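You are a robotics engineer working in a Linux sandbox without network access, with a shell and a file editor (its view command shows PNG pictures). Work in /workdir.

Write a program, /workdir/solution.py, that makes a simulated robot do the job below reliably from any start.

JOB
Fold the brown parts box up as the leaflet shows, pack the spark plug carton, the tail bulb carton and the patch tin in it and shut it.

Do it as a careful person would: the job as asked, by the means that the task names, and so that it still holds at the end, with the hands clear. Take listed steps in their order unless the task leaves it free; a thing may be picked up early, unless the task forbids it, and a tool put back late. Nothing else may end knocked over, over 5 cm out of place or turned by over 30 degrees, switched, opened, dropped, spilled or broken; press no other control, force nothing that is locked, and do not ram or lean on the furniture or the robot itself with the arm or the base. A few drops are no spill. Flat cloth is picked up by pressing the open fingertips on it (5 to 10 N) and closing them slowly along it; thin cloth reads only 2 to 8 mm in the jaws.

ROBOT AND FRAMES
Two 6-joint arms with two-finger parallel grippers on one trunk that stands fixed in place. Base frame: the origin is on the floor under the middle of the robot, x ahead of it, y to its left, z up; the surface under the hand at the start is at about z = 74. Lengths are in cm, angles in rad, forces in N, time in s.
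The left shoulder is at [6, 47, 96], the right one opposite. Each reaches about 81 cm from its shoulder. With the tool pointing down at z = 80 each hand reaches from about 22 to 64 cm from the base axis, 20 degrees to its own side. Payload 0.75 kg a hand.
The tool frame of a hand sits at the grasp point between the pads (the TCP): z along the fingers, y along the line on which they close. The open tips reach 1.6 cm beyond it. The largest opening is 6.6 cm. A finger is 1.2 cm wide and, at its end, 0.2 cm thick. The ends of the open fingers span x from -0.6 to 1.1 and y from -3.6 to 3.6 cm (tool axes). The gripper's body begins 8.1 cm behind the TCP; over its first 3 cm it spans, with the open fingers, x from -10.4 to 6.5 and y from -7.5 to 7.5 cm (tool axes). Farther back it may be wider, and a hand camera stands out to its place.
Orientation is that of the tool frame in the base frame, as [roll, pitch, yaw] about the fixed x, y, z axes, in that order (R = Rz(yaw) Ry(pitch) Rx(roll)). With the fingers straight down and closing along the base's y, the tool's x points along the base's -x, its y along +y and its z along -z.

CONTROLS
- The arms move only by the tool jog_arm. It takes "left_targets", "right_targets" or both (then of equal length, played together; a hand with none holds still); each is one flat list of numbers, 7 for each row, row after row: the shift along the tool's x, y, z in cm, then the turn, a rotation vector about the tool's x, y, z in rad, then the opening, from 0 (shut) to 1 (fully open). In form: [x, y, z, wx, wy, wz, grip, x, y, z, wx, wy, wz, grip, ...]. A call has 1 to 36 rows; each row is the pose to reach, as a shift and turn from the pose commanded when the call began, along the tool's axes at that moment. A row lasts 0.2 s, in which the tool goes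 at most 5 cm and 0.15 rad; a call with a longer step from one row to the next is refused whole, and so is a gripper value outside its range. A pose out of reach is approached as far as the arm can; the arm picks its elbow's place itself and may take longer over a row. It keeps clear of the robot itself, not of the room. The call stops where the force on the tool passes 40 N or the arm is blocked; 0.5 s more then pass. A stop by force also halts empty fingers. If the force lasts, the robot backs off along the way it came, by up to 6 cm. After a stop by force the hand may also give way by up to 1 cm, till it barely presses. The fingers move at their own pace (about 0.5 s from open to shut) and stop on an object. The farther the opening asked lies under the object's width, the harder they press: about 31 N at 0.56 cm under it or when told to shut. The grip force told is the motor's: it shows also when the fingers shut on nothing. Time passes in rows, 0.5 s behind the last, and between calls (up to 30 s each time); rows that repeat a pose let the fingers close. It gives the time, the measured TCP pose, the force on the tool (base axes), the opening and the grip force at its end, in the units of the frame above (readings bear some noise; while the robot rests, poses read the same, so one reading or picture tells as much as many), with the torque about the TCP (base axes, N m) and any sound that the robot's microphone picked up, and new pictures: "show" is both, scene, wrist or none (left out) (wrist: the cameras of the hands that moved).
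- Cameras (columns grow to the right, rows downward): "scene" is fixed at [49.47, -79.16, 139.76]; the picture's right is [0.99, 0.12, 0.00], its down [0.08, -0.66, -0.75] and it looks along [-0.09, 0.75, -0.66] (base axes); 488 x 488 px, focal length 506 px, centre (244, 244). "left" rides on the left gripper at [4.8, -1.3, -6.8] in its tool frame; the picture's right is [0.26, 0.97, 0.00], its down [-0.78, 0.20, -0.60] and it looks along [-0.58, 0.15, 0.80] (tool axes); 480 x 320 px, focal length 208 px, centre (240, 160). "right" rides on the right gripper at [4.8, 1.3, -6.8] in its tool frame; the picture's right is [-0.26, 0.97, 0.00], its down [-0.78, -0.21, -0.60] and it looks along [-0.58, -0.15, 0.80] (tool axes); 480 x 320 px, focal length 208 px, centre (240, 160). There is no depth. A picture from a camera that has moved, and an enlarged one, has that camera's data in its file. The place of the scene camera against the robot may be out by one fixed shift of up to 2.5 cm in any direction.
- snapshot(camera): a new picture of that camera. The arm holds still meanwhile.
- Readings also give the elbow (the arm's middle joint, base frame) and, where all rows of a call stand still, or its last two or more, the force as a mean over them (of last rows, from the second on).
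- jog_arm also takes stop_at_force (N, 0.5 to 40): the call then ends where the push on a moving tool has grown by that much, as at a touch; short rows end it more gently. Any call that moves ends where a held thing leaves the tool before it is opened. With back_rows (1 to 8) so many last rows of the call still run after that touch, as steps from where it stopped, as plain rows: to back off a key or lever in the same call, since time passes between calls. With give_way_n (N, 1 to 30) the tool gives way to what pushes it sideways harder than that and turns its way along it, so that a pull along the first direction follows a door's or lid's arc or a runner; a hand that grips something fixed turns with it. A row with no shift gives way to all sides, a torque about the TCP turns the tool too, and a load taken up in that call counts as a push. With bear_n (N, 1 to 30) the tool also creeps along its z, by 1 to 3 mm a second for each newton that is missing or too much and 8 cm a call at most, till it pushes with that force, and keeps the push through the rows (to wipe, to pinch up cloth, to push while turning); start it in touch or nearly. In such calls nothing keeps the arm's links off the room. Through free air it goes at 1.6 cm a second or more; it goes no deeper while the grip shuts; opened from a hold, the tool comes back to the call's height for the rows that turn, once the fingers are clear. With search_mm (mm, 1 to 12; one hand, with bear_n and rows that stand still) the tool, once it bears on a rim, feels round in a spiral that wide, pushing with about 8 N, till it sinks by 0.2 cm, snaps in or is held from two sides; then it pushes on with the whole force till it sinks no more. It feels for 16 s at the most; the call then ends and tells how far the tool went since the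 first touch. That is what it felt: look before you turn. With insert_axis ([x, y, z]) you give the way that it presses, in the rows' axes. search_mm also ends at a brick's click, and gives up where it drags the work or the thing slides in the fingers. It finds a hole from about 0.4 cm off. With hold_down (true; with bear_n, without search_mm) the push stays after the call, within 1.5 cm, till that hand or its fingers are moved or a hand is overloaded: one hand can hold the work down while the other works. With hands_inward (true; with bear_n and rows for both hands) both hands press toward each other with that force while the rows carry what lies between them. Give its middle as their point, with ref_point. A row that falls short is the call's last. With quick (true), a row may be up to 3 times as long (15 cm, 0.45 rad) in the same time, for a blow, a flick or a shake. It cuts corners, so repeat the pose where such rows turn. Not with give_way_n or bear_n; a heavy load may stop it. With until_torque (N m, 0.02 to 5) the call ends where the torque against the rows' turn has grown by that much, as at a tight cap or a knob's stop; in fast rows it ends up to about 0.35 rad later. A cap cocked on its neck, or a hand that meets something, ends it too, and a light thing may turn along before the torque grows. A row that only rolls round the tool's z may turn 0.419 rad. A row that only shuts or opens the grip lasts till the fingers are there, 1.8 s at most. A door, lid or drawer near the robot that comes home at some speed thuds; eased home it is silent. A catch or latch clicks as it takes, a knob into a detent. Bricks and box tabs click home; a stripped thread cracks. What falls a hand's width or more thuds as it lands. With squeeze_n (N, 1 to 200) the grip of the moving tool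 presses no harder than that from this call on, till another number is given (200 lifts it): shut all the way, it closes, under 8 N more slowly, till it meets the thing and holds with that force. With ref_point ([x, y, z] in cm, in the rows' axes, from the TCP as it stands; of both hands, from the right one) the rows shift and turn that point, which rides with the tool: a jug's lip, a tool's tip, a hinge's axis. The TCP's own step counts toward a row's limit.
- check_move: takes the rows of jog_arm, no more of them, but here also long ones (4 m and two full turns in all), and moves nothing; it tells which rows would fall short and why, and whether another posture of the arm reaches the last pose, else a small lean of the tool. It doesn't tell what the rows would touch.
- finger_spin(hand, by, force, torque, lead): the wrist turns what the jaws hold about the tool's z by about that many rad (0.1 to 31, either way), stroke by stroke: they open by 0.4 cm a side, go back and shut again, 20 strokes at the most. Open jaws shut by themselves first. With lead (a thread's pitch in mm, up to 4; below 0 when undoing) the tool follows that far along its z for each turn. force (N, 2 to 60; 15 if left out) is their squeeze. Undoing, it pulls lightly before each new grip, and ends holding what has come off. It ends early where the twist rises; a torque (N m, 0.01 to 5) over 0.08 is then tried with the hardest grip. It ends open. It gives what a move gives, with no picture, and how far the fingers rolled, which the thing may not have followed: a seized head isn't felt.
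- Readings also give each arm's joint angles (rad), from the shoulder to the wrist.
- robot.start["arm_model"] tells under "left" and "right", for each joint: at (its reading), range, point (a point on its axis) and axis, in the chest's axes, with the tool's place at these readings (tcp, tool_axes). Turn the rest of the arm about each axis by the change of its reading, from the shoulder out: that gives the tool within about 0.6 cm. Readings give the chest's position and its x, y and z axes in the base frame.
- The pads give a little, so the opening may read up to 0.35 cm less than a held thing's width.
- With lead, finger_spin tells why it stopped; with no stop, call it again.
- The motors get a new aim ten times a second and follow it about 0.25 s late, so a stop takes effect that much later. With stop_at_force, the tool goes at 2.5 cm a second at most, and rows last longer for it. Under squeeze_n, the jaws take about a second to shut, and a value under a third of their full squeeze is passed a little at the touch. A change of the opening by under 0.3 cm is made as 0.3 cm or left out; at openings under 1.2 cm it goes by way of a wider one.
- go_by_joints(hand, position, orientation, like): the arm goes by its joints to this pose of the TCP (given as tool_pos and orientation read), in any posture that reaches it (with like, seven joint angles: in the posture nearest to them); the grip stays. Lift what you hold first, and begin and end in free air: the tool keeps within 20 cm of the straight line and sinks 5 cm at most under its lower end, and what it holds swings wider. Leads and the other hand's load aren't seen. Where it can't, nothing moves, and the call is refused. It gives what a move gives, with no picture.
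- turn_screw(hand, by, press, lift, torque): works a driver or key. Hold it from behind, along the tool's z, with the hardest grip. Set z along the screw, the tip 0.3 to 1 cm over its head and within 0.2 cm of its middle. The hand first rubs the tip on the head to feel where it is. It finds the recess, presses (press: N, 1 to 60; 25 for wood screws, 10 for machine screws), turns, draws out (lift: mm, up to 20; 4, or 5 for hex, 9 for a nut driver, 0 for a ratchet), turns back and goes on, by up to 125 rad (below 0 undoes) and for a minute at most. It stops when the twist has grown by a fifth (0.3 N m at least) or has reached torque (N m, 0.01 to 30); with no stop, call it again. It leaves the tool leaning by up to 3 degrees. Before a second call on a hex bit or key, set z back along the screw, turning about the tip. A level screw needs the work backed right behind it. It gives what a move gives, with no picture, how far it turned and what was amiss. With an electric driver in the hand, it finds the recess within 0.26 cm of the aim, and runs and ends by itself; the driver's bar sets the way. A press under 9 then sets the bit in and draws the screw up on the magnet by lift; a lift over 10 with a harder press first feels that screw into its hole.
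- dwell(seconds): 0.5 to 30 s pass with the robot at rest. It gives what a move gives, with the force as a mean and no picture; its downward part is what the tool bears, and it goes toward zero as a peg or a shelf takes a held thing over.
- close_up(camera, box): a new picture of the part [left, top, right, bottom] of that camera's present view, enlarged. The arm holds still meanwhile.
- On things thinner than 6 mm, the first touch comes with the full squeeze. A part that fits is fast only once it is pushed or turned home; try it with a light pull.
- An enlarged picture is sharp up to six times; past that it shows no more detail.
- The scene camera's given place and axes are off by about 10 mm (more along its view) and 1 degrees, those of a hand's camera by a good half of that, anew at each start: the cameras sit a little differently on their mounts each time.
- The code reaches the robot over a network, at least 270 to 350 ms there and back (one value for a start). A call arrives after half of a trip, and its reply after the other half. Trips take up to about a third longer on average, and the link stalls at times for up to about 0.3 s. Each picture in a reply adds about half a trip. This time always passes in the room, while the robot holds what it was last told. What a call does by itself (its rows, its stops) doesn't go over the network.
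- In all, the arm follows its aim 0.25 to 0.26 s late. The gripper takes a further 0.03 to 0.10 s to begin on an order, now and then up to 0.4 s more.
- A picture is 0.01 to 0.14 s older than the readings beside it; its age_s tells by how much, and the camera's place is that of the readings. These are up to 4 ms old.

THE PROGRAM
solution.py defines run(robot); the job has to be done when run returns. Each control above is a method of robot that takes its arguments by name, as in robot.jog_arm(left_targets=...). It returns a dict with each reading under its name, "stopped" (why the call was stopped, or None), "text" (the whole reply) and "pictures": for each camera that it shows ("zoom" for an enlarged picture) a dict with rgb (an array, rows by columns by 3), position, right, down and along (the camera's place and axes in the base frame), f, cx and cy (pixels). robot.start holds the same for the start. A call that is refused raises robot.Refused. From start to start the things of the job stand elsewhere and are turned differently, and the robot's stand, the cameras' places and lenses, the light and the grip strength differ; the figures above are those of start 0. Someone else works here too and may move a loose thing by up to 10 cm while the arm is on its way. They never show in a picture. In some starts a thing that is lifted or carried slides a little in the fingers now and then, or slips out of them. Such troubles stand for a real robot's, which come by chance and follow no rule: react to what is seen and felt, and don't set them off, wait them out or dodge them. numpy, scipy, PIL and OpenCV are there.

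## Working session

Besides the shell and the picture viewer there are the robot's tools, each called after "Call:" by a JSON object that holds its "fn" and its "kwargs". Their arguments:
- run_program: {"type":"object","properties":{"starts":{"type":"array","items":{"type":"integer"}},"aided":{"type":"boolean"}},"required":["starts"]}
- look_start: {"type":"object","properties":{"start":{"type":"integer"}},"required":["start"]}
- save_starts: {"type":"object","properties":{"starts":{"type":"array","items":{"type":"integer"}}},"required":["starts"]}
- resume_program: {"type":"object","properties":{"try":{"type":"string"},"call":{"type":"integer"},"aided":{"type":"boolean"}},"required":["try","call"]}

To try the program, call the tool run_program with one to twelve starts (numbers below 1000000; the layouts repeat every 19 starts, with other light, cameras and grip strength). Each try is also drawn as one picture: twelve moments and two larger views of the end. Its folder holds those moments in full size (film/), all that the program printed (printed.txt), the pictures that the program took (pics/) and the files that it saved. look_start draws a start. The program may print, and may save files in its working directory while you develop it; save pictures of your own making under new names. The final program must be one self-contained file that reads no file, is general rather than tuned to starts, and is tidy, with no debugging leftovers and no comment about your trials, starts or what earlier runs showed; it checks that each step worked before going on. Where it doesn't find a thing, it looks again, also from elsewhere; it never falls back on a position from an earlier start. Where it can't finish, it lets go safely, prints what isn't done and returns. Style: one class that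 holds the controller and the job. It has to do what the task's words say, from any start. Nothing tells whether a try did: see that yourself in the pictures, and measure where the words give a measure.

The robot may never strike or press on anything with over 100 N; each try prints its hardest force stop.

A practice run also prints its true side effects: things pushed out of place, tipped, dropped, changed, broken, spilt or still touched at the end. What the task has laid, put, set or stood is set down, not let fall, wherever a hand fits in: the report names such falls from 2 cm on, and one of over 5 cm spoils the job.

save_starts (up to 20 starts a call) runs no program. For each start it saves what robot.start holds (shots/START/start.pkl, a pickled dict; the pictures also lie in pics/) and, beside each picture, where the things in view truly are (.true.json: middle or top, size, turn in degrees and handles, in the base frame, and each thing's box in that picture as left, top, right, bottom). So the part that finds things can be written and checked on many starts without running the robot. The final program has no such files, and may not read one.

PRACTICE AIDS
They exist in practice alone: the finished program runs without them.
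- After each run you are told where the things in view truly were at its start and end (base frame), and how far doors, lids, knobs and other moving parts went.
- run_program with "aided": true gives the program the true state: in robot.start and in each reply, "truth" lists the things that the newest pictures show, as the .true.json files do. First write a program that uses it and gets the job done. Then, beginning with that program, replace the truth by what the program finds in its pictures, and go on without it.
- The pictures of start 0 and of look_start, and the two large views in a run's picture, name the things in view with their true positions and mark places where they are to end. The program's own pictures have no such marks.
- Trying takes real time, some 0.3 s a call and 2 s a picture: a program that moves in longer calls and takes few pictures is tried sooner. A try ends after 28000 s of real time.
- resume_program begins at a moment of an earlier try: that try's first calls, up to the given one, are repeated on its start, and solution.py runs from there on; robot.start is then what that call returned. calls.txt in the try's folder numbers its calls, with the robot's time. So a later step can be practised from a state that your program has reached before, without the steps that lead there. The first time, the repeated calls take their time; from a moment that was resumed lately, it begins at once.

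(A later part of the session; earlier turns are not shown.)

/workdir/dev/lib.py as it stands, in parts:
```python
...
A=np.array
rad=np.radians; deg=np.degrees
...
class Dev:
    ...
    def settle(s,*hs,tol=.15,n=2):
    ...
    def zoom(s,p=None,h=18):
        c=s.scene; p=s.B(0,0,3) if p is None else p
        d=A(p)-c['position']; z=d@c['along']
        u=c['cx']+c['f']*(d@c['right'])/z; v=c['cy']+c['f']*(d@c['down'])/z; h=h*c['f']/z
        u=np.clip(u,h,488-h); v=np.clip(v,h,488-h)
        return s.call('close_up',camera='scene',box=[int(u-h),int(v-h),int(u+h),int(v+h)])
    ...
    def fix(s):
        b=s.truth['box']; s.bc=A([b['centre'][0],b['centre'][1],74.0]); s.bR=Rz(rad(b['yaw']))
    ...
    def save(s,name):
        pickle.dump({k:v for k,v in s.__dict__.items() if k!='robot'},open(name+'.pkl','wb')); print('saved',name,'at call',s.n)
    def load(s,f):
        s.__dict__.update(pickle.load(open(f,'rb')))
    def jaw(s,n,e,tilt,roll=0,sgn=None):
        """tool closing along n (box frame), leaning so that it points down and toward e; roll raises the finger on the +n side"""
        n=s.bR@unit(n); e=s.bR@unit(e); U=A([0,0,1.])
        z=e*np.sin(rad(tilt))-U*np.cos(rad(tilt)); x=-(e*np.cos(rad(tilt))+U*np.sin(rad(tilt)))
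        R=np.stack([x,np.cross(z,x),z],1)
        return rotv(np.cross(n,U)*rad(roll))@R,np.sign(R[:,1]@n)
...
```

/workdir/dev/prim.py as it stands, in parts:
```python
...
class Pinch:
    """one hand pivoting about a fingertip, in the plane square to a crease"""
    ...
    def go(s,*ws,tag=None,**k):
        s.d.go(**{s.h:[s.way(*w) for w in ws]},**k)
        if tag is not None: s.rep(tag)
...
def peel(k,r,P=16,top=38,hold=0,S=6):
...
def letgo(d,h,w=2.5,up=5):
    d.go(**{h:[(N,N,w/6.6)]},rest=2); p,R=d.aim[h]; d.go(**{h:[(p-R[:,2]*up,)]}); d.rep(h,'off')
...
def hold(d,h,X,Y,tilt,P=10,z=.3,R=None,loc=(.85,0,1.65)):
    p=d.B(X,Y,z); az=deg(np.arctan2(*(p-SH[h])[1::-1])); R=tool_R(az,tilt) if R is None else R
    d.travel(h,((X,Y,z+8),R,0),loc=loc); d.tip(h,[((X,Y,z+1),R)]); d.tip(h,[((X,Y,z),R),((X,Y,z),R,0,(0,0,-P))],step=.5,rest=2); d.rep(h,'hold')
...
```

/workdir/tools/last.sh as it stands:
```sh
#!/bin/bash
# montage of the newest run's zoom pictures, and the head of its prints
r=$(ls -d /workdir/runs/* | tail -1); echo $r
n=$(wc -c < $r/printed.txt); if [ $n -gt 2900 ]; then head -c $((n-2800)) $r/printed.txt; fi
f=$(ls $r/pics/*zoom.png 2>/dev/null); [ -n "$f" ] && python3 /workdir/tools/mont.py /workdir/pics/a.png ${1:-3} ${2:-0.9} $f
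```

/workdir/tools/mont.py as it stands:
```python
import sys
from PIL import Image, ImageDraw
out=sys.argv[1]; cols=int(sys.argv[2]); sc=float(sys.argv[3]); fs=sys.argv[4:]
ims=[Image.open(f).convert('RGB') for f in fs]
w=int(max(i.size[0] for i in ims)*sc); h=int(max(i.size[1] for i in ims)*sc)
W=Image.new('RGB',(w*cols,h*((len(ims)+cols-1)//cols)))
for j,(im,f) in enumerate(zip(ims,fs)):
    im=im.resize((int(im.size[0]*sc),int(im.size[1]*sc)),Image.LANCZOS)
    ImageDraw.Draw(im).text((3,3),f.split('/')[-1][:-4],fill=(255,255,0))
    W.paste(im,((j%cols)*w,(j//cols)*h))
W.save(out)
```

Call:
{"fn": "resume_program", "kwargs": {"try": "043_start11", "call": 47, "aided": true}}

```text
start 11: the program ran to its end; ended at 406 s after 68 calls; force stops 0; side effects: none; picture: runs/051_start11/film.png
truly, at the start (base frame, cm): brown parts box middle [44.5, 6.3, 74.1], turned 180.0 degrees; spark plug carton middle [37.9, 43.3, 75.2], turned -113.0 degrees; brown parts box inside top [44.5, 6.1, 74.3], turned 180.0 degrees; tail bulb carton middle [64.9, 19.1, 75.3], turned 61.0 degrees; patch tin middle [54.6, -40.4, 75.0], turned -101.0 degrees; brown parts box right lid wing middle [33.2, -13.9, 74.1], turned to 0.0 degrees (shut 90.0, open 0.0); brown parts box right back ear middle [32.2, -3.8, 74.1], turned to 0.0 degrees (shut 90.0, open 0.0); brown parts box lid middle [44.3, -13.6, 74.1], turned to 0.0 degrees (shut 90.0, open 0.0); brown parts box right front ear middle [32.3, 16.6, 74.1], turned to -0.0 degrees (shut 90.0, open 0.0); brown parts box back wall middle [44.4, -3.9, 74.1], turned to -0.0 degrees (shut 90.0, open 0.0); brown parts box inner wall middle [44.6, 22.3, 74.1], turned to -0.0 degrees (shut 90.0, open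 0.0); brown parts box lid flap middle [44.3, -22.9, 74.1], turned to 0.0 degrees (shut 90.0, open 0.0); brown parts box wall top middle [44.6, 19.4, 74.1], turned to -0.0 degrees (shut 90.0, open 0.0); brown parts box front wall middle [44.5, 16.5, 74.1], turned to -0.0 degrees (shut 90.0, open 0.0); brown parts box right side middle [32.3, 6.4, 74.1], turned to 0.0 degrees (shut 90.0, open 0.0); brown parts box left lid wing middle [55.5, -14.0, 74.1], turned to 0.0 degrees (shut 90.0, open 0.0)
truly, at the end (base frame, cm): brown parts box middle [36.5, 0.2, 74.2], turned -179.0 degrees; brown parts box inside top [36.5, 0.0, 74.3], turned -179.0 degrees; tail bulb carton middle [64.9, 19.1, 75.3], turned 61.0 degrees; patch tin middle [54.6, -40.4, 75.0], turned -101.0 degrees; brown parts box inner wall middle [36.2, 16.1, 74.2], turned to 0.1 degrees (shut 90.0, open 0.0); brown parts box wall top middle [36.2, 13.3, 74.2], turned to 0.1 degrees (shut 90.0, open 0.0); brown parts box front wall middle [36.3, 10.4, 74.2], turned to -0.2 degrees (shut 90.0, open 0.0); brown parts box left front ear middle [43.2, 7.7, 76.9], turned to 88.4 degrees (shut 90.0, open 0.0); brown parts box right front ear middle [29.3, 7.5, 77.0], turned to 88.2 degrees (shut 90.0, open 0.0); brown parts box left side middle [46.3, 0.4, 76.7], turned to 87.1 degrees (shut 90.0, open 0.0); brown parts box left back ear middle [43.6, -7.1, 76.8], turned to 87.5 degrees (shut 90.0, open 0.0); brown parts box right back ear middle [29.5, -7.4, 77.0], turned to 87.8 degrees (shut 90.0, open 0.0); brown parts box back wall middle [36.7, -10.0, 74.2], turned to -0.0 degrees (shut 90.0, open 0.0); brown parts box lid flap middle [37.0, -29.0, 74.2], turned to 0.0 degrees (shut 90.0, open 0.0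); brown parts box right lid wing middle [25.7, -20.3, 74.2], turned to 0.1 degrees (shut 90.0, open 0.0); brown parts box lid middle [36.9, -19.7, 74.1], turned to 0.1 degrees (shut 90.0, open 0.0)
truly, parts that move: brown parts box right lid wing turns from 90 (shut) to 0 (open) degrees: 0 at the start, 0 to 0.1 on the way, 0.1 at the end; brown parts box right back ear turns from 90 (shut) to 0 (open) degrees: 0 at the start, -10 to 150.7 on the way, 87.8 at the end; brown parts box lid turns from 90 (shut) to 0 (open) degrees: 0 at the start, -0.1 to 1.4 on the way, 0.1 at the end; brown parts box right front ear turns from 90 (shut) to 0 (open) degrees: -0 at the start, -10 to 151.4 on the way, 88.2 at the end; brown parts box back wall turns from 90 (shut) to 0 (open) degrees: -0 at the start, -1.5 to 2.3 on the way, -0 at the end; brown parts box inner wall turns from 90 (shut) to 0 (open) degrees: -0 at the start, -0 to 1.1 on the way, 0.1 at the end; brown parts box lid flap turns from 90 (shut) to 0 (open) degrees: 0 at the start, 0 to 0 on the way, 0 at the end; brown parts box wall top turns from 90 (shut) to 0 (open) degrees: -0 at the start, -0.1 to 0.6 on the way, 0.1 at the end
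be=-11 fw=1 lid=1 box(0.1,-0.0,0.3) y-179 t1
77 top w0.20 l [ 8.05 -4.14  3.1 ] err [-0.02 -0.02  0.01] F [ 1 -2 -1] Rs=89 Rfe=151 Lbe=-11 fw=1 bw=-1 lid=1 box(0.1,-0.0,0.3) y-179 t0
79 back l [ 6.17 -6.9   3.23] err [0.   0.08 0.03] F [-1  2 -3] Rs=89 Rfe=96 Lbe=-11 fw=1 lid=1 box(0.1,-0.0,0.3) y-179 t0
80 up l [ 5.86 -6.81  9.07] err [-0.29  0.16  0.07] F [ 0  1 -2] Rs=83 Rfe=88 Lbe=-11 box(0.1,-0.0,0.2) y-179 t0
85 grip w0.24 l [-10.03 -10.8    3.39] err [0.12 0.09 0.39] F [-1  2 -1] Ls=88 Lfe=-1 Lbe=-11 bw=-1 box(-0.1,0.0,0.2) y-179 t0
86 90 l [-6.29 -7.46  3.33] err [-0.15 -0.16  0.13] F [ 3 -4  1] Ls=90 Rfe=88 Lfe=90 bw=-1 box(0.0,0.0,0.2) y-179 t0
87 top w0.20 l [-8.13 -4.32  3.36] err [-0.07 -0.2   0.26] F [ 5 -7  3] Ls=89 Lfe=151 Lbe=-11 box(0.0,0.0,0.1) y-179 t0
89 back l [-6.29 -7.05  3.33] err [-0.13 -0.08  0.13] F [-2  2  0] Ls=90 Rfe=88 Lfe=96 box(0.0,0.0,0.2) y-179 t0
90 up l [-6.27 -7.05  9.12] err [-0.11 -0.07  0.12] F [-1  0 -2] Ls=87 Lfe=88 Lbe=-11 box(0.0,0.0,0.2) y-179 t0
94 hold l [ -0.1  -15.2    0.34] err [-0.11 -0.2   0.04] F [-3  3 11] Rfe=88 Lfe=88 Lbe=-11 box(-0.0,-0.1,0.2) y-179 t0
99 grip w0.20 r [ 9.84 10.77  3.07] err [-0.3  -0.12  0.07] F [ 0 -1 -1] Rs=89 Ls=87 Rfe=88 Lfe=88 Rbe=-1 box(0.1,-0.0,0.2) y-179 t0
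100 90 r [5.78 7.24 3.18] err [-0.36 -0.05 -0.02] F [-1 -1  1] Rs=89 Rfe=88 Lfe=88 Rbe=87 Lbe=-11 in=1 bw=-1 box(0.1,-0.0,0.3) y-179 t0
101 top w0.24 r [7.81 3.68 3.18] err [-0.25 -0.43  0.09] F [-1 -2  0] Rs=88 Ls=87 Rfe=88 Lfe=88 Rbe=150 fw=-2 in=1 box(0.1,-0.0,0.3) y-179 t0
103 back r [5.92 6.88 3.14] err [-0.24 -0.1  -0.06] F [-4 -5 -2] Rs=88 Rfe=88 Lfe=88 Rbe=94 Lbe=-11 fw=-1 top=1 in=1 box(0.2,0.1,0.2) y-179 t0
104 up r [6.01 6.86 8.91] err [-0.16 -0.12 -0.09] F [ 0 -1 -2] Rs=84 Ls=87 Rfe=88 Lfe=88 Rbe=88 fw=-1 in=1 box(0.2,0.1,0.2) y-179 t0
108 grip w0.24 r [-10.19  10.7    3.02] err [-0.04 -0.2   0.02] F [3 2 1] Ls=88 Rfe=88 Lfe=88 Rbe=88 fw=-1 box(-0.2,-0.1,0.2) y-179 t0
109 90 r [-6.56  7.4   3.15] err [-0.41  0.1  -0.05] F [3 5 1] Ls=90 Rfe=88 Lfe=88 Rbe=88 Lbe=90 box(-0.1,0.0,0.2) y-179 t0
110 top w0.24 r [-8.48  4.62  3.1 ] err [-0.44  0.48  0.01] F [5 8 4] Ls=87 Rfe=88 Lfe=88 Rbe=88 Lbe=149 box(-0.2,-0.1,0.1) y-179 t0
112 back r [-6.61  7.    3.21] err [-0.44  0.02  0.01] F [-6 -6 -2] Ls=89 Rfe=88 Lfe=88 Rbe=88 Lbe=96 bw=-1 box(-0.1,-0.1,0.2) y-179 t0
113 up r [-6.33  6.93  9.02] err [-0.18 -0.05  0.02] F [ 0 -1 -1] Rs=84 Ls=87 Rfe=88 Lfe=88 Rbe=88 Lbe=88 box(-0.1,-0.1,0.2) y-179 t0
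saved ears at call 115
```

```bash
cd /workdir; head -14 $(ls -d runs/* | tail -1)/printed.txt
```

```text
50 grab in (0.67 -0.01 3.84) out (0.87 -0.01 3.84) w 0.2 sh 1.0 F [ 3 -2 -1] Rs=80 Ls=90 Rfe=-1 Lfe=-1 Rbe=-1 Lbe=-1 fw=1 box(-0.7,-0.2,0.2) y175 t0
51 over in (-2.82 -0.04 2.35) out (-2.64 -0.05 2.67) w 0.37 sh -1.5 F [ 1 -1  4] Rs=80 Ls=140 Rfe=-1 Lfe=-7 Rbe=-1 Lbe=-7 box(-0.0,0.7,0.1) y179 t0
52 held in (-3.02 -0.01 2.14) out (-2.88 -0.02 2.38) w 0.27 sh -2.1 F [-1  2  8] Rs=80 Ls=145 Rfe=-1 Lfe=-24 Rbe=-1 Lbe=-24 box(-0.0,0.7,0.1) y179 t0
WARN left [-0.73  0.63  1.7   0.6   0.36  0.43]
53 back in (-0.02 0.05 4.09) out (0.18 0.05 4.09) w 0.2 sh 1.2 F [-3  2  2] Rs=80 Ls=90 Rfe=-1 Lfe=-11 Rbe=-1 Lbe=-11 fw=2 bw=-2 box(0.1,-0.3,0.4) y175 t2
55 off l [-9.67 -4.77  8.52] err [-0.02  0.11  0.17] F [-3  1 -2] Rs=80 Ls=86 Rfe=-1 Lfe=-11 Rbe=-1 Lbe=-11 fw=1 box(0.1,-0.3,0.2) y175 t0
59 grab in (0.47 -0.12 3.60) out (0.67 -0.12 3.60) w 0.2 sh 0.3 F [ 0 -1  0] Rs=90 Ls=86 Rfe=-1 Lfe=-11 Rbe=-1 Lbe=-11 fw=1 box(0.6,-0.0,0.2) y175 t0
60 over in (-3.71 0.45 3.06) out (-3.53 0.45 3.35) w 0.34 sh -4.2 F [-9  4 20] Rs=139 Ls=86 Rfe=-9 Lfe=-11 Rbe=-9 Lbe=-11 fw=2 bw=-1 box(-1.2,-0.2,0.7) y179 t2
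61 held in (-3.85 0.45 2.99) out (-3.67 0.44 3.28) w 0.34 sh -4.4 F [-4  1 16] Rs=139 Ls=86 Rfe=-10 Lfe=-11 Rbe=-10 Lbe=-11 fw=3 bw=-1 box(-1.3,-0.1,0.8) y179 t3
62 back in (-0.38 0.14 4.06) out (-0.18 0.14 4.06) w 0.2 sh 1.3 F [ 2 -2 -1] Rs=90 Ls=86 Rfe=-1 Lfe=-11 Lbe=-11 fw=1 bw=2 box(-0.2,-0.0,0.5) y175 t3
slid [36.7  0.1 74. ] Rs=89 Ls=86 Rfe=-1 Lfe=-11 Lbe=-11 fw=1 bw=1 box(0.0,0.0,0.3) y-179 t1
67 off l [ 9.53 -3.94  8.65] err [ 0.05 -0.03  0.01] F [-1  2 -1] Rs=83 Ls=86 Rfe=-1 Lfe=-11 Lbe=-11 fw=1 box(0.0,0.0,0.2) y-179 t0
saved sides at call 67
70 hold r [ 0.16 20.14  0.13] err [ 0.15  0.13 -0.18] F [-2 -2 11] Rs=83 Rfe=-1 Lbe=-11 fw=1 box(0.0,0.0,0.2) y-179 t0
```

```bash
cd /workdir; cat > dev/e15.py <<'E'
def run(robot):
    d=Dev(robot); d.load('/workdir/runs/051_start11/ears.pkl'); d.fix(); d.hide=('Rbe','Lbe')
    k=Pinch(d,'left',(-.2,-13.3,0),(0,-1,0),(-1,0,0),8); r=5.05
    peel(k,r,top=40,hold=5,S=4)
    k.hinge=A([-.2,-7.65,0]); k.side=1
    k.go((11.5,3,-5,6.6),(12.5,2,-45,3.5),tag='out'); d.fix()
    R,_=d.jaw((0,1,0),(-1,0,0),5,-30)
    hold(d,'right',0,1,0,P=12,R=R,loc=TIP); d.fix(); d.settle('left'); d.save('peeled')
    ro=-48; pol=lambda a,r,w:(r*np.cos(rad(a)),.15+r*np.sin(rad(a)),ro,w)
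    k.go((11.5,.25,ro,3.5),(9.6,.3,ro,3.5),step=.7,tag='under'); d.zoom()
    k.go(*[pol(a,9.3,3.5) for a in(10,20,30)],step=1,tag='30')
    k.go(*[pol(a,9.1,3.5) for a in(40,50,60,70,80,90,97)],step=1,tag='up'); d.zoom()
    k.go(*[pol(a,9.1,3.5) for a in(80,65,50,40)],(13,5,ro,3.5),tag='off'); d.fix(); d.save('free')
    k.side=-1; w=5.5
    k.go((8.5,6.5,ro,w),tag='out'); d.settle('left')
    k.go(*[pol(a,9,w) for a in(50,60,70,80,90,100)],step=1,tag='100')
    def two(T,L): v=A(L)-T; return (*T,deg(np.arctan2(v[1],v[0])),np.hypot(*v))
    k.go(two((-2.85,8.1),(.6,4.1)),step=.7,tag='45')
    k.go(two((-3.7,6.75),(.5,3.6)),step=.7,turn=.07,tag='70')
    k.go(two((-3.9,5.45),(.5,3.3)),step=.7,turn=.07,tag='90'); d.zoom()
    k.go(two((-3.5,3.8),(.5,2.8)),step=.7,turn=.07,tag='120')
    k.go(two((-2.6,2.75),(.5,2.5)),step=.7,turn=.07,tag='145'); d.zoom()
    k.side=0
    k.go((-.33,2.1,0,1,0,0),rest=4,squeeze_n=200,tag='pinch'); d.zoom()
    letgo(d,'left',3,6); d.zoom(); d.save('front')
E
cat dev/lib.py dev/prim.py dev/e15.py > solution.py
```

```text
(no output)
```

Call:
{"fn": "resume_program", "kwargs": {"try": "051_start11", "call": 115, "aided": true}}

```text
start 11: the program ran to its end; ended at 483 s after 38 calls; force stops 1, the hardest at 40 N; side effects: kit box is still touched; kit box inner is still touched; picture: runs/052_start11/film.png
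truly, at the start (base frame, cm): brown parts box middle [44.5, 6.3, 74.1], turned 180.0 degrees; spark plug carton middle [37.9, 43.3, 75.2], turned -113.0 degrees; brown parts box inside top [44.5, 6.1, 74.3], turned 180.0 degrees; tail bulb carton middle [64.9, 19.1, 75.3], turned 61.0 degrees; patch tin middle [54.6, -40.4, 75.0], turned -101.0 degrees; brown parts box right lid wing middle [33.2, -13.9, 74.1], turned to 0.0 degrees (shut 90.0, open 0.0); brown parts box right back ear middle [32.2, -3.8, 74.1], turned to 0.0 degrees (shut 90.0, open 0.0); brown parts box lid middle [44.3, -13.6, 74.1], turned to 0.0 degrees (shut 90.0, open 0.0); brown parts box right front ear middle [32.3, 16.6, 74.1], turned to -0.0 degrees (shut 90.0, open 0.0); brown parts box back wall middle [44.4, -3.9, 74.1], turned to -0.0 degrees (shut 90.0, open 0.0); brown parts box inner wall middle [44.6, 22.3, 74.1], turned to -0.0 degrees (shut 90.0, open 0.0); brown parts box lid flap middle [44.3, -22.9, 74.1], turned to 0.0 degrees (shut 90.0, open 0.0); brown parts box wall top middle [44.6, 19.4, 74.1], turned to -0.0 degrees (shut 90.0, open 0.0); brown parts box front wall middle [44.5, 16.5, 74.1], turned to -0.0 degrees (shut 90.0, open 0.0); brown parts box right side middle [32.3, 6.4, 74.1], turned to 0.0 degrees (shut 90.0, open 0.0); brown parts box left lid wing middle [55.5, -14.0, 74.1], turned to 0.0 degrees (shut 90.0, open 0.0)
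truly, at the end (base frame, cm): brown parts box middle [37.5, -9.7, 74.2], turned 178.0 degrees; brown parts box inside top [37.5, -9.9, 74.3], turned 178.0 degrees; tail bulb carton middle [64.9, 19.1, 75.3], turned 61.0 degrees; patch tin middle [54.6, -40.4, 75.0], turned -101.0 degrees; brown parts box inner wall middle [38.1, 3.7, 79.9], turned to 3.5 degrees (shut 90.0, open 0.0); brown parts box front wall middle [38.0, 0.0, 75.7], turned to 36.1 degrees (shut 90.0, open 0.0); brown parts box wall top middle [38.0, 2.3, 77.5], turned to 20.4 degrees (shut 90.0, open 0.0); brown parts box right front ear middle [30.8, -2.0, 77.0], turned to 87.5 degrees (shut 90.0, open 0.0); brown parts box left front ear middle [44.7, -2.6, 76.9], turned to 87.7 degrees (shut 90.0, open 0.0); brown parts box right side middle [27.6, -9.3, 76.7], turned to 83.2 degrees (shut 90.0, open 0.0); brown parts box left side middle [47.3, -10.1, 76.7], turned to 86.8 degrees (shut 90.0, open 0.0); brown parts box right back ear middle [30.1, -16.9, 77.0], turned to 87.1 degrees (shut 90.0, open 0.0); brown parts box left back ear middle [44.2, -17.5, 76.9], turned to 86.7 degrees (shut 90.0, open 0.0); brown parts box back wall middle [37.1, -19.9, 74.2], turned to -0.0 degrees (shut 90.0, open 0.0); brown parts box lid middle [36.7, -29.6, 74.1], turned to 0.0 degrees (shut 90.0, open 0.0); brown parts box right lid wing middle [25.6, -29.5, 74.2], turned to 0.1 degrees (shut 90.0, open 0.0)
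truly, parts that move: brown parts box right lid wing turns from 90 (shut) to 0 (open) degrees: 0 at the start, 0 to 0.1 on the way, 0.1 at the end; brown parts box right back ear turns from 90 (shut) to 0 (open) degrees: 0 at the start, -10 to 150.7 on the way, 87.1 at the end; brown parts box lid turns from 90 (shut) to 0 (open) degrees: 0 at the start, -0.1 to 1.4 on the way, 0 at the end; brown parts box right front ear turns from 90 (shut) to 0 (open) degrees: -0 at the start, -10 to 151.4 on the way, 87.5 at the end; brown parts box back wall turns from 90 (shut) to 0 (open) degrees: -0 at the start, -1.5 to 2.3 on the way, -0 at the end; brown parts box inner wall turns from 90 (shut) to 0 (open) degrees: -0 at the start, -1.2 to 14.6 on the way, 3.5 at the end; brown parts box lid flap turns from 90 (shut) to 0 (open) degrees: 0 at the start, 0 to 0 on the way, 0 at the end; brown parts box wall top turns from 90 (shut) to 0 (open) degrees: -0 at the start, -0.1 to 32.8 on the way, 20.4 at the end
4 12] Rs=83 Ls=87 Rfe=88 Lfe=88 top=14 in=-1 box(0.0,0.1,0.1) y-179 t0
saved peeled at call 132
STOPPED stopped in row 7 (left hand): the force on the tool passed its limit at 40 N (the readings are from after the stop); the commanded pose is now the measured one
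133 under in (8.94 0.60 2.93) out (11.34 0.45 0.25) w 3.6 sh 0.9 F [0 0 1] Rs=83 Ls=87 Rfe=88 Lfe=88 top=14 in=-1 box(0.1,-0.0,0.1) y-179 t0
135 30 in (5.96 -0.19 7.02) out (8.44 -0.21 4.31) w 3.67 sh 0.3 F [ 0  1 -4] Rs=83 Ls=87 Rfe=88 Lfe=88 fw=14 top=23 in=5 box(0.0,0.0,0.2) y-179 t0
136 up in (-3.16 0.16 11.43) out (-0.70 0.16 8.75) w 3.64 sh 0.3 F [-1  3  1] Rs=83 Ls=87 Rfe=88 Lfe=88 fw=50 top=25 in=6 box(-0.1,4.9,0.2) y179 t0
138 off in (10.76 -0.07 7.42) out (13.21 -0.07 4.73) w 3.64 sh 0.7 F [ 2 -1 -2] Rs=83 Ls=87 Rfe=88 Lfe=88 fw=22 top=16 in=1 box(-0.0,5.1,0.2) y179 t0
saved free at call 138
139 out in (8.61 -0.20 6.28) out (12.33 -0.19 2.17) w 5.54 sh 0.3 F [-1  1  1] Rs=83 Ls=87 Rfe=88 Lfe=88 fw=22 top=16 in=1 box(0.0,0.0,0.2) y179 t0
141 100 in (-1.27 0.24 8.79) out (2.47 0.22 4.71) w 5.54 sh 0.6 F [-1  3  1] Rs=83 Ls=87 Rfe=88 Lfe=88 fw=31 top=16 in=1 box(-0.1,3.8,0.1) y179 t0
142 45 in (-2.30 0.65 7.85) out (1.17 0.64 3.89) w 5.27 sh 1.1 F [-2  4  1] Rs=83 Ls=87 Rfe=88 Lfe=88 fw=35 top=17 in=1 box(-0.1,3.8,0.1) y178 t0
143 70 in (-3.01 1.00 6.74) out (1.18 0.90 3.60) w 5.24 sh -0.3 F [-1  5  2] Rs=83 Ls=87 Rfe=88 Lfe=88 fw=33 top=17 in=1 box(-0.2,3.9,0.2) y178 t0
144 90 in (-2.42 2.22 5.70) out (1.94 2.07 3.57) w 4.86 sh -2.1 F [-1 11  6] Rs=83 Ls=87 Rfe=88 Lfe=88 fw=31 top=17 in=1 box(-0.5,4.3,0.1) y177 t0
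146 120 in (-1.68 3.00 4.62) out (2.24 2.82 3.62) w 4.05 sh -2.3 F [-3 18 13] Rs=83 Ls=87 Rfe=88 Lfe=88 fw=31 top=18 in=2 box(-0.7,4.6,0.2) y176 t0
NOTE left hand out of reach, approached as far as the arm can: row 2 (row 2: the arm would meet the other arm; short by 0.4 cm and 0.087 rad)
147 145 in (-1.41 2.83 4.33) out (1.63 2.71 3.59) w 3.13 sh -3.4 F [ 0 12  9] Rs=83 Ls=87 Rfe=88 Lfe=88 fw=33 top=20 in=3 box(-0.7,4.6,0.2) y176 t0
149 pinch in (-0.23 2.66 4.39) out (-0.03 2.65 4.35) w 0.2 sh -5.0 F [-3 13 15] Rs=83 Ls=87 Rfe=88 Lfe=88 fw=38 top=28 in=11 box(-1.0,4.6,0.1) y178 t0
NOTE left hand out of reach, approached as far as the arm can: row 1 (row 1: the arm would meet the other arm; short by 2.8 cm and 0.017 rad)
152 off l [-2.93 -7.85  4.33] err [-3.51 -0.84 -3.72] F [-2 -8 12] Rs=83 Ls=87 Rfe=88 Lfe=88 fw=36 top=20 in=4 box(-1.0,4.6,0.2) y178 t0
saved front at call 153
```

```bash
cd /workdir; tools/last.sh 4 0.7
```

```text
/workdir/runs/052_start11
119 pressed in (-1.03 -0.05 0.36) out (5.52 0.08 0.08) w 6.56 sh 0.9 F [ 2 -3 18] Rs=84 Ls=87 Rfe=88 Lfe=88 box(0.0,0.0,0.2) y-179 t0
120 seat in (-1.05 -0.08 0.34) out (5.55 -0.10 0.11) w 6.6 sh -0.1 F [-1  2 18] Rs=84 Ls=87 Rfe=88 Lfe=88 box(0.0,0.0,0.2) y-179 t0
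121 shut in (-0.96 -0.12 0.30) out (5.16 -0.16 0.06) w 6.12 sh 0.1 F [ 2 -3 17] Rs=84 Ls=87 Rfe=88 Lfe=88 box(-0.0,-0.1,0.2) y-179 t0
122 peel in (-0.88 -0.11 0.30) out (5.10 -0.15 0.34) w 5.98 sh -0.2 F [ 0  1 16] Rs=84 Ls=87 Rfe=88 Lfe=88 top=2 in=2 box(-0.0,-0.1,0.2) y-179 t0
123 peel in (-0.83 -0.19 0.29) out (5.06 -0.23 1.12) w 5.95 sh -0.2 F [-2  0 16] Rs=84 Ls=87 Rfe=88 Lfe=88 top=6 in=6 box(-0.0,-0.1,0.2) y-179 t0
124 peel in (-0.86 -0.19 0.31) out (4.71 -0.20 2.17) w 5.88 sh 0.0 F [-4  5 20] Rs=84 Ls=87 Rfe=88 Lfe=88 top=13 in=12 box(-0.0,-0.1,0.2) y-179 t0
125 peel in (-0.87 -0.24 0.33) out (4.19 -0.23 3.14) w 5.78 sh 0.1 F [-6  7 22] Rs=84 Ls=87 Rfe=88 Lfe=88 top=22 in=14 box(-0.0,-0.1,0.2) y-179 t0
126 peel in (-0.99 -0.12 0.39) out (3.40 -0.07 4.00) w 5.68 sh 0.3 F [-9  9 23] Rs=84 Ls=87 Rfe=88 Lfe=88 top=33 in=15 box(0.0,0.0,0.2) y-179 t0
127 held in (-0.99 -0.07 0.35) out (3.39 -0.01 3.97) w 5.68 sh 0.3 F [-7  9 23] Rs=84 Ls=87 Rfe=88 Lfe=88 top=33 in=15 box(0.0,0.1,0.1) y-179 t0
128 open in (-1.04 0.06 0.33) out (5.56 0.02 0.32) w 6.6 sh 0.4 F [ 3 -3  1] Rs=83 Ls=87 R
```

```bash
cd /workdir; grep -E "^(128|129|130|131|132|133|135|136) " runs/052_start11/joints.txt | cut -c1-210; grep -E "^1(29|30|31|32)|WARN" runs/052_start11/printed.txt; ls runs/052_start11/pics | tail; python3 tools/mont.py pics/a.png 3 0.9 $(ls runs/052_start11/pics/*zoom.png | tail -6 | head -3)
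```

```text
128 l q [-0.87  0.59  1.8   0.25  0.64 -1.05] D [  1. -27.   3.   1.  -3.   7.] E [ 0.  2. -5. -3.  4. -3.] dir [ 1. -1.  1. -1. -1.  1.] t [ 0.1  -0.16  0.12 -0.24 -0.24 -0.2 ] e [ 0.05 -0.08  0.02] F [ 3. -3.
129 l q [-0.47  0.47  2.27 -1.69  0.59  1.06] D [ 1. -3. -2. -6.  9.  8.] E [ -2.  -2.  -2.   7.  -4. -11.] dir [ 1.  1.  1. -1.  1.  1.] t [ 0.1  -0.16  0.12 -0.24 -0.24 -0.2 ] e [ 0.02 -0.04  0.05] F [ 2. -0.
130 r q [0.91 0.56 1.62 0.48 0.51 0.56] D [  1. -11. -15.  -4.  -5.   6.] E [  2.   6. -11.   2.   6.   2.] dir [ 1.  1. -1.  1. -1.  1.] t [ 0.12  0.23  0.19  0.29 -0.1  -0.09] e [-0.    0.23 -0.02] F [-2. -1.
131 r q [0.91 0.7  1.64 0.65 0.38 0.38] D [  1.  -9. -11.  -4.  -4.   5.] E [ 2.  3. -6. -2.  5.  5.] dir [ 1.   1.  -0.1  1.  -1.  -1. ] t [ 0.12  0.23  0.19  0.29 -0.1  -0.09] e [-0.05  0.13 -0.04] F [-1. -2.
132 r q [0.91 0.73 1.64 0.67 0.36 0.36] D [  1.  10.  10.  -6.  12. -14.] E [ 2.  3. -5. -9.  9. 22.] dir [ 1.  1.  1. -1.  1. -1.] t [ 0.12  0.23  0.19  0.29 -0.1  -0.09] e [-0.13  0.05 -0.1 ] F [ 3.  3. 12.]
133 l q [-0.47  0.56  2.24 -1.83  0.65  1.16] D [-54.   1. -34. -21. -15.  14.] E [ 51.  -7.  21.  22.  14. -20.] dir [-1.  1. -1. -1. -1. -1.] t [ 0.1  -0.16  0.12 -0.24 -0.24 -0.2 ] e [ 0.47  1.74 -0.02] F [-
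135 l q [-0.56  0.44  2.21 -1.69  0.58  0.95] D [ -8. -35. -20.  -5.  -3.  -3.] E [ 5.  7.  5.  9.  2. -2.] dir [-1. -1. -1.  1. -1. -1.] t [ 0.1  -0.16  0.12 -0.24 -0.24 -0.2 ] e [-0.19  0.3  -0.43] F [ 0.  1.
136 l q [-0.77  0.43  1.98 -1.48  0.42  0.51] D [ -7.  -9. -24.   8.   3. -18.] E [ 6.  4.  5. -3. -4. 13.] dir [-1.  1. -1.  1. -1. -1.] t [ 0.1  -0.16  0.12 -0.24 -0.24 -0.2 ] e [ 0.15  0.34 -0.38] F [-1.  3.
WARN left [-0.55  0.42  2.19 -1.41  0.4   0.69]
129 out in (9.94 0.03 4.57) out (12.52 0.02 2.00) w 3.64 sh 1.1 F [2 0 1] Rs=83 Ls=87 Rfe=88 Lfe=88 top=14 in=-1 box(-0.0,-0.1,0.2) y-179 t0
132 hold r [0.14 0.95 0.2 ] err [ 0.12 -0.05 -0.1 ] F [-3 -4 12] Rs=83 Ls=87 Rfe=88 Lfe=88 top=14 in=-1 box(0.0,0.1,0.1) y-179 t0
170_zoom.json
170_zoom.png
179_zoom.json
179_zoom.png
182_zoom.json
182_zoom.png
184_zoom.json
184_zoom.png
187_zoom.json
187_zoom.png
```

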